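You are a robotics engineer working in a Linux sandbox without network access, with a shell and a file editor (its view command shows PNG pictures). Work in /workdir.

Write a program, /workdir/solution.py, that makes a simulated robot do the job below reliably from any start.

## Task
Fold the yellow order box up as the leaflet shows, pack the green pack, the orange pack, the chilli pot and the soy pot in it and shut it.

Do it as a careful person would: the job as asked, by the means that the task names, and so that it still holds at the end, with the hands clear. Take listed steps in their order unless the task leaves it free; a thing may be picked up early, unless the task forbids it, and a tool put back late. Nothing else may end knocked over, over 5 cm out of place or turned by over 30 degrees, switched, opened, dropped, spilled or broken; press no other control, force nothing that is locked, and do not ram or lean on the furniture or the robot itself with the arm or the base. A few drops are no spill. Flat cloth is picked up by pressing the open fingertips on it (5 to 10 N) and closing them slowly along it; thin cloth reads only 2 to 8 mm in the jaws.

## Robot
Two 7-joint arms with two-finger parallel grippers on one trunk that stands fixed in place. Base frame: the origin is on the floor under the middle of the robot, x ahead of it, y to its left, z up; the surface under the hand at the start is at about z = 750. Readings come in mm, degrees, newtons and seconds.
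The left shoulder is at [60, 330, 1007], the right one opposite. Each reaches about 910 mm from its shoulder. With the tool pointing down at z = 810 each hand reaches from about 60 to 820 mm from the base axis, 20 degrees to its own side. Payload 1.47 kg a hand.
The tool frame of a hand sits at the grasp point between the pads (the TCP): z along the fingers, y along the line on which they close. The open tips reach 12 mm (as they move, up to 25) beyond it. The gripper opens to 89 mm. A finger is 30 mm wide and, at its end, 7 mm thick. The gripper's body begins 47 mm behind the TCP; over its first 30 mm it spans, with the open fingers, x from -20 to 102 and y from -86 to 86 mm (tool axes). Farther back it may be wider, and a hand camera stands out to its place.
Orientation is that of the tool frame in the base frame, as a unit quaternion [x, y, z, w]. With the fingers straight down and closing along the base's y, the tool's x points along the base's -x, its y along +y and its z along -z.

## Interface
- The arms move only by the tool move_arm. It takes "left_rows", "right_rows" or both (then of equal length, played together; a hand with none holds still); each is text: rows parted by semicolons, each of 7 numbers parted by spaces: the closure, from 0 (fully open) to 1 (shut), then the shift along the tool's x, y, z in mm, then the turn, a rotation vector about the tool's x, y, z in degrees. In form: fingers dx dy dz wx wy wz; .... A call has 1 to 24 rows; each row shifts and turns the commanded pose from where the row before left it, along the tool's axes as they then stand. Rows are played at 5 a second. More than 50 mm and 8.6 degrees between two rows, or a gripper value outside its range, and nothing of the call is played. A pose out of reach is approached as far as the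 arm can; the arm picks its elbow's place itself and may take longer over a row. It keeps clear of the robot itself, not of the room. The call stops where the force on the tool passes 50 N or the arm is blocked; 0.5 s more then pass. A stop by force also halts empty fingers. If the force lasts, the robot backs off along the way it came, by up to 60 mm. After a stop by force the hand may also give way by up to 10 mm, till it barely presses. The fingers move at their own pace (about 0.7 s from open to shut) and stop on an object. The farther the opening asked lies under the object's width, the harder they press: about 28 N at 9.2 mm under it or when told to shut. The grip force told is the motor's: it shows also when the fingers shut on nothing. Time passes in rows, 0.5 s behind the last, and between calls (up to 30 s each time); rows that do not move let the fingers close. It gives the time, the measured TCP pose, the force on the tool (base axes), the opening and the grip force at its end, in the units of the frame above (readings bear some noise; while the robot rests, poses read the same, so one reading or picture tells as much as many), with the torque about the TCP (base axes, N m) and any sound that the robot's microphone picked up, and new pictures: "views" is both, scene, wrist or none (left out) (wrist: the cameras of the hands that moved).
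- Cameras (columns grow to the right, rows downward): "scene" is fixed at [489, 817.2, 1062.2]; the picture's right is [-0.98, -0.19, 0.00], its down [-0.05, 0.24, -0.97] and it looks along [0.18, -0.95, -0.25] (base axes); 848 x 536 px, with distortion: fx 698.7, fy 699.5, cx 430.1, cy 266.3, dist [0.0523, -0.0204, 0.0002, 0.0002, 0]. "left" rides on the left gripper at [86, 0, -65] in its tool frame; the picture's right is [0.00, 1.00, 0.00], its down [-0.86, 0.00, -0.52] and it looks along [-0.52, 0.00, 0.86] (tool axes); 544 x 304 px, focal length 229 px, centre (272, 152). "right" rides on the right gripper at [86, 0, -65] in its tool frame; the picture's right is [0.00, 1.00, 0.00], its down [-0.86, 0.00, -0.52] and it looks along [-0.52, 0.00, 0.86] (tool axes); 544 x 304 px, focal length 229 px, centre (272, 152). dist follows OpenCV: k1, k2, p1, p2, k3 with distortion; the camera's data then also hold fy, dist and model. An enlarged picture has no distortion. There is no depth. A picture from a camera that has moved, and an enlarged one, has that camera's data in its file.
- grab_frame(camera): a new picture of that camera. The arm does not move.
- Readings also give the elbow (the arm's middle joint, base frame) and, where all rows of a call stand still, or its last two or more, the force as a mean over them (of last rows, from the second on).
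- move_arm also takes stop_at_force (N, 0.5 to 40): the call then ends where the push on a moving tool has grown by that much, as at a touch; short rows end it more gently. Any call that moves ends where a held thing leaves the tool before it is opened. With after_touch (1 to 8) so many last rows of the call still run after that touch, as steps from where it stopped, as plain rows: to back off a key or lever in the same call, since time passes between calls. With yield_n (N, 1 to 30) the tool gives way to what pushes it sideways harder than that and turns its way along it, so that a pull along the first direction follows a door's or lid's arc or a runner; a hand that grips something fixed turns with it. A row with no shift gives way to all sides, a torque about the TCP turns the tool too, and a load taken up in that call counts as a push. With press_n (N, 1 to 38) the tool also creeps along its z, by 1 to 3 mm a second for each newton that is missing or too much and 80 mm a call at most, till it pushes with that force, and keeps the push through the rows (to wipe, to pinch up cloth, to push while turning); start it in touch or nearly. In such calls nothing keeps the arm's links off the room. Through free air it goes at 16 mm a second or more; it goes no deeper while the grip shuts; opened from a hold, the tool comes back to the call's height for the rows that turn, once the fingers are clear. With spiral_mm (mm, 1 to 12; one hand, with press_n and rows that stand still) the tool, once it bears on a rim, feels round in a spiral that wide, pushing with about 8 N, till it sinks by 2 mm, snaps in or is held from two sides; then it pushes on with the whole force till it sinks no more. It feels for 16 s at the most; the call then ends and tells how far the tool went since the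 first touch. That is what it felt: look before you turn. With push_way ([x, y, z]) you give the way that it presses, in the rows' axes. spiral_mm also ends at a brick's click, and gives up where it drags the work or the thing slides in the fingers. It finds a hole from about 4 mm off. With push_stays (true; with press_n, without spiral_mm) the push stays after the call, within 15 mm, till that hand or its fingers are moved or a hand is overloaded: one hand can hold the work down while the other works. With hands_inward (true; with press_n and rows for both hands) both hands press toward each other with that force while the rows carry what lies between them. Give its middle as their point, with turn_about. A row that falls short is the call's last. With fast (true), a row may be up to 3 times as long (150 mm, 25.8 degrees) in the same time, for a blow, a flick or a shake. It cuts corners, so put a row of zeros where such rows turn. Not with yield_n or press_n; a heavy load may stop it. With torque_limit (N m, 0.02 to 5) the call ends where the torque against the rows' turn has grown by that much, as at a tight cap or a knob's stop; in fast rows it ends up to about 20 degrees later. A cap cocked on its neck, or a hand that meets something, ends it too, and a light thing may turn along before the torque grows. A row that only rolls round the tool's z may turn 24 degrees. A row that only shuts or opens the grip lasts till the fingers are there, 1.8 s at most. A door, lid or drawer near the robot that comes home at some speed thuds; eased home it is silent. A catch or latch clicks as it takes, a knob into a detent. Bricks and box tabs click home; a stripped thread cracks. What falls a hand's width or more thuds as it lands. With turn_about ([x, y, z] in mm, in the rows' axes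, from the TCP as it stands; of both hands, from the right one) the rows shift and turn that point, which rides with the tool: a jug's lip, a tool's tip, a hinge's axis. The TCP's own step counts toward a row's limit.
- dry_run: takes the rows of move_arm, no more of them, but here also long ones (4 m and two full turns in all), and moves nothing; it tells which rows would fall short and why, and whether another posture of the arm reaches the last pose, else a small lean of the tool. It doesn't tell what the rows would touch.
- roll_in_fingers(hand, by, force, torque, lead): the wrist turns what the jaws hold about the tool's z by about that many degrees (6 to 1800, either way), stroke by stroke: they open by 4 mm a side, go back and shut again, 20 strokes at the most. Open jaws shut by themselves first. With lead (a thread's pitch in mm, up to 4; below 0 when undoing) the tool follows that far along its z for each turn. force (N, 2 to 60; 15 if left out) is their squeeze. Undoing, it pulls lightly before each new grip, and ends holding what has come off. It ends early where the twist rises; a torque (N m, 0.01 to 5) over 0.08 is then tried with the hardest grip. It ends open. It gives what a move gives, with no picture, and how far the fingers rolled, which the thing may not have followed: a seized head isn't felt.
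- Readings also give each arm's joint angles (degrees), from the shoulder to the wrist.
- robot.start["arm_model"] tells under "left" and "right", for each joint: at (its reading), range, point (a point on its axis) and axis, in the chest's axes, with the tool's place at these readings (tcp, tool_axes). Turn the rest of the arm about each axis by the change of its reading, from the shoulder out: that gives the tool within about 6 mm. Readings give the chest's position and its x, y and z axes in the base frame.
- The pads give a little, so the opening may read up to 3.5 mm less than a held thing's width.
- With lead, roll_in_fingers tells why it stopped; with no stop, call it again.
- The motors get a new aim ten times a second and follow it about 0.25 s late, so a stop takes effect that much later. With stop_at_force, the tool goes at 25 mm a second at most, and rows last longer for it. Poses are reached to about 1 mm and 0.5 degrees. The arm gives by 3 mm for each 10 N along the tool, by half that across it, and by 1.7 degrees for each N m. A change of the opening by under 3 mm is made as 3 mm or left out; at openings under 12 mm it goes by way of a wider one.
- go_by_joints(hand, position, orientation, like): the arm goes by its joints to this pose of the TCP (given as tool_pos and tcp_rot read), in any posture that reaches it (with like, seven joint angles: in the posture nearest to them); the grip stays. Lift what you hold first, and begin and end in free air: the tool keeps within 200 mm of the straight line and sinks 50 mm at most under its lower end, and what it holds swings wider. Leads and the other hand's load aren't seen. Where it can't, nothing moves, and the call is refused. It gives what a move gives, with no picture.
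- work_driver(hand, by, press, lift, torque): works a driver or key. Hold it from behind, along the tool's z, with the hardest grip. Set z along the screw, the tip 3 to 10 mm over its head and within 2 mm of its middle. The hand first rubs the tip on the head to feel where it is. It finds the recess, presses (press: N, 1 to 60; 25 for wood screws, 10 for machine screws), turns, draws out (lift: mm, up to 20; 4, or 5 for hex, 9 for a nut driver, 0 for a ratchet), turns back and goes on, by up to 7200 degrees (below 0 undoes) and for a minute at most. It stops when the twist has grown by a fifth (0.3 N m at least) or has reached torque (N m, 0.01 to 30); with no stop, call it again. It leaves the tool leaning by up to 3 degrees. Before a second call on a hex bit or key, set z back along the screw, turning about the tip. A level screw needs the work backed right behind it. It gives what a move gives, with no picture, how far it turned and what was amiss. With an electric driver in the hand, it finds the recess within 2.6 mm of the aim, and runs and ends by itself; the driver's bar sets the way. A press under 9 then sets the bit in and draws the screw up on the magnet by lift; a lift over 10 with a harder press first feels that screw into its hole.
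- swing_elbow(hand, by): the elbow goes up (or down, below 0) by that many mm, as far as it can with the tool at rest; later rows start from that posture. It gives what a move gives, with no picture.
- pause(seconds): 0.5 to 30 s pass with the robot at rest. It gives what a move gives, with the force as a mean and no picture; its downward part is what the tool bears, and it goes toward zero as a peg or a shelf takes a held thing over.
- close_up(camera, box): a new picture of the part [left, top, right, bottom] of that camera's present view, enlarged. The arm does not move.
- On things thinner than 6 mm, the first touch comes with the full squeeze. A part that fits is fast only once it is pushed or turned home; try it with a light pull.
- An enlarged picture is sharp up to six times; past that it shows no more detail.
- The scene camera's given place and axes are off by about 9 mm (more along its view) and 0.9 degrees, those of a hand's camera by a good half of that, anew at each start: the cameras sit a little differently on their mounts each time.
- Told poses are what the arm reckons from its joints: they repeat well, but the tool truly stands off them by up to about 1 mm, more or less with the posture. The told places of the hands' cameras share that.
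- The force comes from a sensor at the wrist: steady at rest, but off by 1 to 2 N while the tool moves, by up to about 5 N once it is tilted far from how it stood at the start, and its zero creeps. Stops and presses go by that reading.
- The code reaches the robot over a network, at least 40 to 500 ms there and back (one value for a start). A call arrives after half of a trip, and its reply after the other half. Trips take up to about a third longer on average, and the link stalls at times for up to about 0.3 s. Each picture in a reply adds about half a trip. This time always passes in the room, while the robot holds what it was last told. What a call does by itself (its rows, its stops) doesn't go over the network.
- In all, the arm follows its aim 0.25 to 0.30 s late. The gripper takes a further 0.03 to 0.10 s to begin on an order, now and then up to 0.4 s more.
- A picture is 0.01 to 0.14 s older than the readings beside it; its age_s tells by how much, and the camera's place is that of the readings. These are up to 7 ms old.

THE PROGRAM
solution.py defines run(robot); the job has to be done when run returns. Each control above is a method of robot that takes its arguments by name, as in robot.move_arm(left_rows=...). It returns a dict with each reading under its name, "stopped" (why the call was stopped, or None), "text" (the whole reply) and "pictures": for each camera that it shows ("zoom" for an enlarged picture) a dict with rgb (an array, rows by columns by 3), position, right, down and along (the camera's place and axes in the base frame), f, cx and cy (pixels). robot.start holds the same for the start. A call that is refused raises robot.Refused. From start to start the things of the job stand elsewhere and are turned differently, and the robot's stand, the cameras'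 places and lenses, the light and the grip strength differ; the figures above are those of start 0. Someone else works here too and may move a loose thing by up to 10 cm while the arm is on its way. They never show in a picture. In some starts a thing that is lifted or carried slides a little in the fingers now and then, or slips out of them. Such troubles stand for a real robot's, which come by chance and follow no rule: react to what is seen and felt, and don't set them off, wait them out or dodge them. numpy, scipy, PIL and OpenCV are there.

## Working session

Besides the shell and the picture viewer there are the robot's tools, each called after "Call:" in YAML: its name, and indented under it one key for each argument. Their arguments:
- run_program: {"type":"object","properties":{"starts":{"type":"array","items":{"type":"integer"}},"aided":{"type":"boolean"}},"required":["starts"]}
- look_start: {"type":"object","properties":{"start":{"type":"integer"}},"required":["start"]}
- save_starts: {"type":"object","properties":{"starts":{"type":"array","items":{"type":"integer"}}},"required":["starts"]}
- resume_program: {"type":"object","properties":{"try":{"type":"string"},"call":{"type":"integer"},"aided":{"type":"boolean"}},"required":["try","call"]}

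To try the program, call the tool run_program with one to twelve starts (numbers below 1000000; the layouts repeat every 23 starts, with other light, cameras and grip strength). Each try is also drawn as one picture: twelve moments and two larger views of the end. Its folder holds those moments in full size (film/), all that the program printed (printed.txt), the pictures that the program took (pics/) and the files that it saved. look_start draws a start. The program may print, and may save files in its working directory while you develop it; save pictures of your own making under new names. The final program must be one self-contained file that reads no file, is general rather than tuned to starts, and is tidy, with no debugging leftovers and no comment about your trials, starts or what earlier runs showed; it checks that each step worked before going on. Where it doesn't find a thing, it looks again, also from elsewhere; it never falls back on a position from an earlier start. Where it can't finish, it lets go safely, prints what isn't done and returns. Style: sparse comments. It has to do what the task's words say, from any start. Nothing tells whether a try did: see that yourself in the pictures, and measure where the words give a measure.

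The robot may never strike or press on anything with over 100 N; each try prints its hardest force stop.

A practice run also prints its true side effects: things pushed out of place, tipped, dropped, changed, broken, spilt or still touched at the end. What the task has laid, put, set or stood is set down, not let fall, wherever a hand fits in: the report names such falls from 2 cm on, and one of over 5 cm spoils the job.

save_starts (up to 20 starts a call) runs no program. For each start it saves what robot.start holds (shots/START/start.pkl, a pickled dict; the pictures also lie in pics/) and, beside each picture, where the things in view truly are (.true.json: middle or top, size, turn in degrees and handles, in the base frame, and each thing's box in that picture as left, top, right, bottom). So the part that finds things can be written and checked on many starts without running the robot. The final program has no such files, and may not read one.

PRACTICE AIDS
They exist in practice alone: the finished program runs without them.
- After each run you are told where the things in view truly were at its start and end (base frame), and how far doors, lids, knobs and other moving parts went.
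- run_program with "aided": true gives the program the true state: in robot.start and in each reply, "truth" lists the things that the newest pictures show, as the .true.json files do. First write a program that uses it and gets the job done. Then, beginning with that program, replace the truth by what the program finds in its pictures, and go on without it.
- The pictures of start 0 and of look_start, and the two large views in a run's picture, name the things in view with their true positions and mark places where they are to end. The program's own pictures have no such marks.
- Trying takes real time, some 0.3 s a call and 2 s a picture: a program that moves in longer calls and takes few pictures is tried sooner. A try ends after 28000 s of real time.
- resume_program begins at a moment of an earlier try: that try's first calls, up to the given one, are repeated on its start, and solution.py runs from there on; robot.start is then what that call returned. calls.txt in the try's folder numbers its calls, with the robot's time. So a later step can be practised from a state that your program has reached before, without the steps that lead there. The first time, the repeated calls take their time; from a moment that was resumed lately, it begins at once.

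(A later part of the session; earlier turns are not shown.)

View /workdir/tmp/a.png

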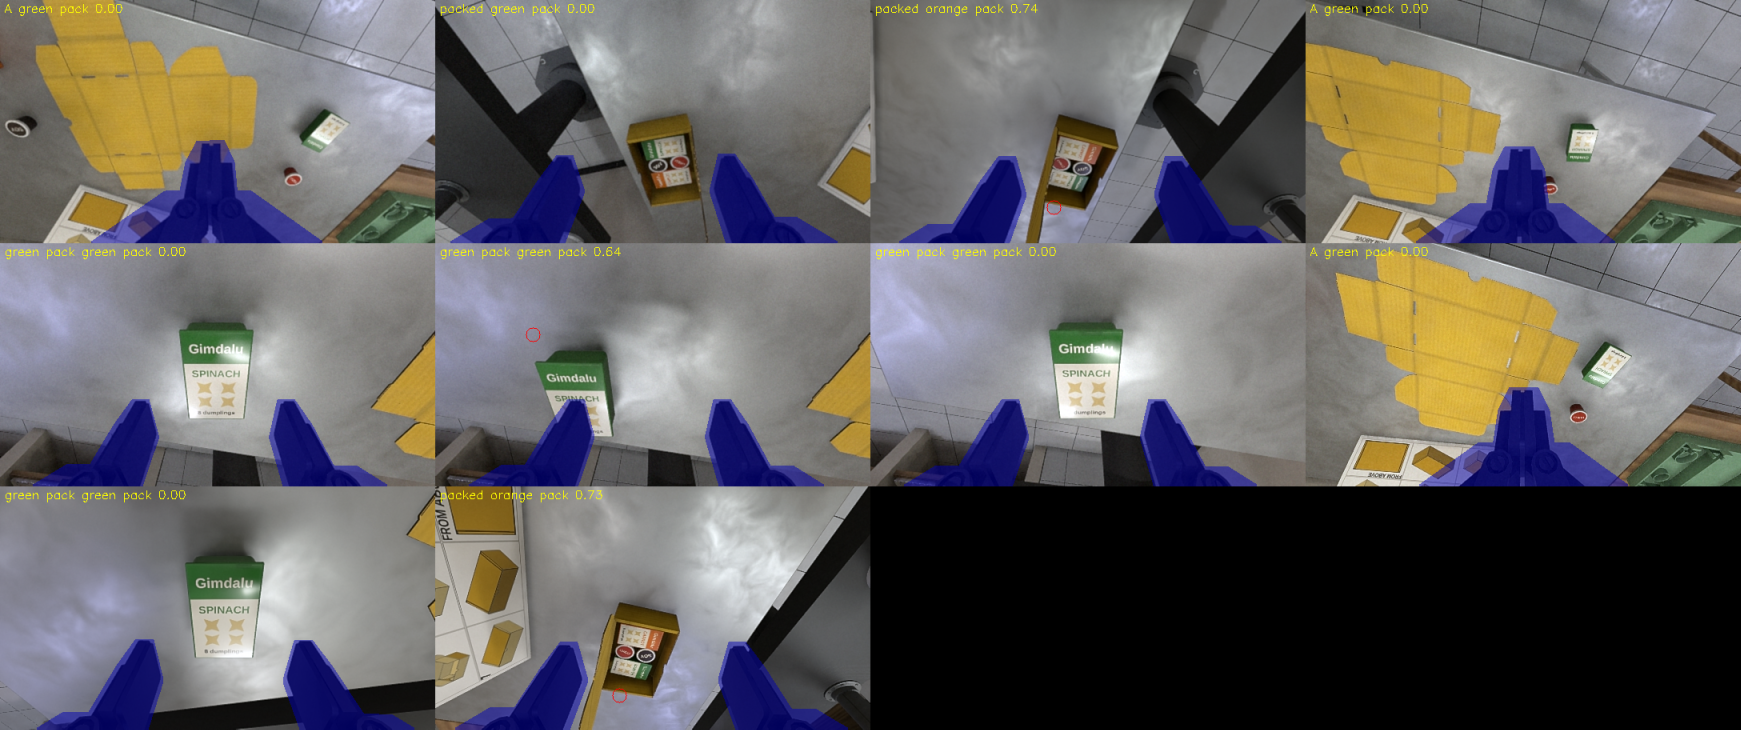

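```bash
cd /workdir && ls && cat dev/lib.py
```

```text
dev
from
lg
log.txt
mk
pics
runs
shots
solution.py
start0
tmp
import re

import numpy as np
import cv2
from scipy.optimize import least_squares
from scipy.spatial.transform import Rotation as Rot

LEFT, RIGHT = -1, 1
NAME = {LEFT: 'left', RIGHT: 'right'}
FULL = 88.8
STAND_FRONT = 180
WORK_X = 485


class Failed(Exception):
    pass


def turn(v):
    return cv2.Rodrigues(np.radians(np.asarray(v, float)))[0]


def turn_of(R):
    return Rot.from_matrix(R).as_rotvec(degrees=True)


def sind(a):
    return np.sin(np.radians(a))


def cosd(a):
    return np.cos(np.radians(a))


def wrap(a):
    return (a + 180) % 360 - 180


# ---------------------------------------------------------------- the blank
# Box frame: origin on the table under the middle of the floor, x to the right, y toward the lid.

CARD = 2.0
HALF_X, HALF_Y, WALL = 98.3, 58.4, 57.0


def blank_panels():
    """name: (parent, point on the crease, axis of the crease, outline as it lies flat)"""
    def both(half):
        return half + [(-x, y) for x, y in reversed(half)]
    corner = [(62 + 24 * cosd(a), 258.5 + 24 * sind(a)) for a in (0, 22.5, 45, 67.5, 90)]
    panels = {
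        'floor': (None, (0, 0), (1, 0), both([(98.3, -58.4), (98.3, 58.4)])),
        'front': ('floor', (0, -58.4), (-1, 0), both([(96.8, -115.4), (96.8, -58.4)])),
        'back': ('floor', (0, 58.4), (1, 0), both([(96.0, 58.4), (96.0, 115.2)])),
        'lid': ('back', (0, 115.2), (1, 0), both([(90.5, 115.2), (90.5, 230.3)])),
        'tuck': ('lid', (0, 230.3), (1, 0), both([(86, 230.3)] + corner)),
    }
    ear = [(96, 60.6), (147, 60.6), (151.3, 64.5), (151.3, 98.5), (126, 112), (96, 114)]
    wing = [(90, 117.5), (97, 118.7), (105, 122), (114, 129), (126, 145), (139.3, 167.5), (139.3, 208.5), (90, 226)]
    for s in (LEFT, RIGHT):
        for name, parent, x, shape in (
                ('front ear', 'front', 96, [(x, -y) for x, y in reversed(ear)]),
                ('back ear', 'back', 96, ear),
                ('wing', 'lid', 90, wing),
                ('outer', 'floor', 98.3, [(98.3, -60), (155.3, -60), (155.3, 60), (98.3, 60)]),
                ('top', ('outer', s), 155.3, [(155.3, -57), (160, -57), (160, 57), (155.3, 57)]),
                ('inner', ('top', s), 160, [(160, -56.5), (217, -53.5), (217, 53.5), (160, 56.5)])):
            outline = [(s * u, y) for u, y in shape]
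            panels[name, s] = (parent, (s * x, 0), (0, -s), outline[::s])
    return panels


def along_outline(outline, step=7):
    points, directions = [], []
    for a, b in zip(outline, outline[1:] + outline[:1]):
        a, way = np.array([*a, 0]), np.array([*np.subtract(b, a), 0])
        n = max(1, round(np.linalg.norm(way) / step))
        points += [a + way * (k + 0.5) / n for k in range(n)]
        directions += [way / np.linalg.norm(way)] * n
    return np.array(points), np.array(directions)


PANELS = blank_panels()
EDGES = {name: along_outline(panel[3]) for name, panel in PANELS.items()}
RIM = np.vstack([points for points, _ in EDGES.values()])

# name: (side, width, colour)
ITEMS = {'green pack': (LEFT, 50, (55, 130, 50)), 'orange pack': (RIGHT, 50, (215, 105, 25)),
         'chilli pot': (LEFT, 40, (170, 35, 28)), 'soy pot': (RIGHT, 40, (35, 25, 20))}
ITEM_TOP = 29


# ---------------------------------------------------------------- the arms

def reach(gap):
    """How far the fingertips stand beyond the TCP at this opening."""
    return np.sqrt(55 ** 2 - (gap / 2 - 8) ** 2) - 29.7


class Pose:
    """Opening, point midway between the fingertips, and tool axes."""

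    def __init__(self, gap, tip, R):
        self.gap, self.tip, self.R = gap, np.array(tip, float), R

    @property
    def tcp(self):
        return self.tip - self.R[:, 2] * reach(self.gap)

    def moved(self, by=(0, 0, 0), gap=None):
        return Pose(self.gap if gap is None else gap, self.tip + by, self.R)

    def toward(self, other, t):
        return Pose(self.gap + t * (other.gap - self.gap), self.tip + t * (other.tip - self.tip),
                    self.R @ turn(t * turn_of(self.R.T @ other.R)))


class Place:
    """A frame lying on the table; yaw is that of its x axis."""

    def __init__(self, x, y, z, yaw):
        self.origin, self.yaw, self.R = np.array([x, y, z], float), yaw, turn([0, 0, yaw])

    def toward(self, other, t):
        return Place(*self.origin + t * (other.origin - self.origin), self.yaw + t * wrap(other.yaw - self.yaw))

    def world(self, p):
        return np.asarray(p, float) @ self.R.T + self.origin

    def local(self, p):
        return (np.asarray(p, float) - self.origin) @ self.R

    def pose(self, s, u, y, z, gap=0, cam=0, out=0, back=0, at=(0, 0)):
        """Hand pose for side s, with u = s * x. The camera points cam degrees outward from +y; the hand leans
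        outward and toward +y. The point placed is `at`: (toward the camera, outward at cam = 0) from the tips' middle."""
        x = np.array([s * sind(cam), cosd(cam), 0])
        down = np.array([0, 0, -1.0])
        R = self.R @ turn([-back, s * out, 0]) @ np.column_stack([x, np.cross(down, x), down])
        return Pose(gap, self.world([s * u, y, z]) - R @ [at[0], s * at[1], 0], R)


FORWARD = np.diag([1.0, -1.0, -1.0])


def lean_and_heading(R):
    """Splits tool axes into a lean from the vertical (rotation vector) and the camera's heading."""
    axis = np.cross([0, 0, -1], R[:, 2])
    size = np.linalg.norm(axis)
    lean = axis / max(size, 1e-9) * np.degrees(np.arctan2(size, -R[2, 2]))
    x = turn(-lean) @ R[:, 0]
    return lean, np.degrees(np.arctan2(x[1], x[0]))


def bearing(s, pose):
    """Heading from the shoulder to the wrist."""
    x, y, _ = pose.tcp - 247 * pose.R[:, 2]
    return np.degrees(np.arctan2(y + 330 * s, x - 60))


def in_reach(s, pose):
    """The pose, drawn toward the shoulder if the arm would be stretched there."""
    x, y, z = pose.tcp - 247 * pose.R[:, 2] - [60, -330 * s, 1007]
    share = min(1, np.sqrt(690 ** 2 - z ** 2) / np.hypot(x, y))
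    return pose.moved([(share - 1) * x, (share - 1) * y, 0])


def arm_frames(s, q):
    """Frames of the seven joints and of the TCP at joint readings q."""
    a = np.radians(q) * [s, 1, s, 1, s, 1, s]
    a[3] = np.pi - a[3]
    T = np.eye(4)
    T[:3, 3] = 60, -330 * s, 740
    frames = []
    for t, ca, sa, r, d in zip(a, (1, 0, 0, 0, 0, 0, 0), (0, -1, 1, 1, 1, 1, -1), (0, 0, 0, 52.5, 77.5, 0, 76),
                               (267, 0, 293, 0, 342.5, 0, 97)):
        c, n = np.cos(t), np.sin(t)
        T = T @ np.array([[c, -n, 0, r], [n * ca, c * ca, -sa, -sa * d], [n * sa, c * sa, ca, ca * d], [0, 0, 0, 1]])
        frames.append(T)
    tool = T.copy()
    tool[:3, 3] += 150 * T[:3, 2]
    return frames + [tool]


class Arms:
    def __init__(self, robot):
        self.robot, self.now, self.clicks = robot, dict(robot.start), 0
        self.aim = {s: self.measured(s) for s in NAME}

    def read(self, s, what):
        return np.array(self.now[NAME[s] + '_' + what], float)

    def measured(self, s, gap=None):
        gap = min(float(self.read(s, 'opening')), FULL) if gap is None else gap
        R = Rot.from_quat(self.read(s, 'tcp_rot')).as_matrix()
        return Pose(gap, self.read(s, 'tool_pos') + R[:, 2] * reach(gap), R)

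    def rows(self, s, poses):
        last, rows = self.aim[s], []
        for p in poses:
            row = [np.clip(1 - p.gap / FULL, 0, 1), *last.R.T @ (p.tcp - last.tcp), *turn_of(last.R.T @ p.R)]
            rows.append(' '.join('%.4f' % v for v in row))
            last = p
        return '; '.join(rows)

    def sample(self, s, keys, step):
        """Row poses along straight legs through the key poses."""
        last, poses = self.aim[s], []
        for key in keys:
            spin = np.linalg.norm(turn_of(last.R.T @ key.R)) / 8.3
            n = max(np.linalg.norm(key.tcp - last.tcp) / step, spin, abs(key.gap - last.gap) / max(step, 10))
            n = max(1, int(np.ceil(n - 1e-6)))
            poses += [last.toward(key, k / n) for k in range(1, n + 1)]
            last = key
        return poses

    def swing(self, s, a, b):
        """Key poses from a to b. The hand comes upright on the way, which keeps the wrist clear of its
        stretched posture, and rolls the way round that its last joint allows."""
        (lean_a, head_a), (lean_b, head_b) = lean_and_heading(a.R), lean_and_heading(b.R)
        q = self.read(s, 'joint angles')
        near = bearing(s, a) - s * (q[6] + q[4] * cosd(q[5] / 2))
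        head_a = near + wrap(head_a - near)
        head_b = bearing(s, b) + wrap(head_b - bearing(s, b))
        direct = np.linalg.norm(lean_b - lean_a) < 25 and abs(head_b - head_a) < 45
        keys = []
        for t in np.arange(1, 10) / 9:
            lean = lean_a + t * (lean_b - lean_a) if direct else max(0, 1 - 3 * t) * lean_a + max(0, 3 * t - 2) * lean_b
            head = head_a + (head_b - head_a) * np.clip(1.8 * t - 0.4, 0, 1)
            keys.append(Pose(a.gap + t * (b.gap - a.gap), a.tip + t * (b.tip - a.tip), turn(lean) @ turn([0, 0, head]) @ FORWARD))
        return keys

    def sync(self, s):
        """In free air the aim is set to the measured pose, so that errors do not add up."""
        off = np.linalg.norm(self.measured(s).tcp - self.aim[s].tcp)
        self.aim[s] = self.measured(s, self.aim[s].gap)
        if off > 15:
            raise Failed('the %s arm fell short by %d mm' % (NAME[s], off))

    def straighten(self, s):
        """Brings the elbow back over the line from shoulder to wrist."""
        q, pose = self.read(s, 'joint angles'), self.aim[s]
        if abs(q[2]) < 10:
            return
        ahead = bearing(s, pose)
        like = [s * ahead, q[1], 0, q[3], 0, q[5], s * wrap(ahead - lean_and_heading(pose.R)[1])]
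        self.now.update(self.robot.go_by_joints(hand=NAME[s], position=pose.tcp.tolist(), like=[float(v) for v in like],
                                                orientation=Rot.from_matrix(pose.R).as_quat().tolist()))
        self.sync(s)

    def move(self, ways, step=40, carrying=False, **options):
        """Takes each hand in `ways` through its key poses; returns why it stopped early, or None."""
        plans = {s: self.sample(s, keys if isinstance(keys, list) else [keys], step) for s, keys in ways.items()}
        n = max(map(len, plans.values()))
        plans = {s: p + p[-1:] * (n - len(p)) for s, p in plans.items()}
        while any(plans.values()):
            part = {s: p[:24] for s, p in plans.items()}
            reply = self.robot.move_arm(**{NAME[s] + '_rows': self.rows(s, p) for s, p in part.items()}, **options)
            self.now.update(reply)
            self.clicks += str(reply.get('heard')).count('click')
            stop = reply['stopped']
            if not stop:
                self.aim.update({s: p[-1] for s, p in part.items()})
                plans = {s: p[24:] for s, p in plans.items()}
                continue
            row = re.search(r'row (\d+)', stop)
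            row = min(int(row.group(1)) if row else 24, min(map(len, part.values()))) - 1
            pressing = {s: p for s, p in self.aim.items() if s not in part and np.linalg.norm(self.measured(s).tcp - p.tcp) > 2}
            self.aim = {s: self.measured(s, part[s][row].gap if s in part else p.gap) for s, p in self.aim.items()}
            # Card that comes away from a pushing finger is also reported as a lost load.
            if carrying or 'left the tool' not in stop:
                return stop
            return (pressing and self.move(pressing, 4)) or self.move({s: p[row:] for s, p in plans.items()}, max(step, 45), **options)
        return None
```

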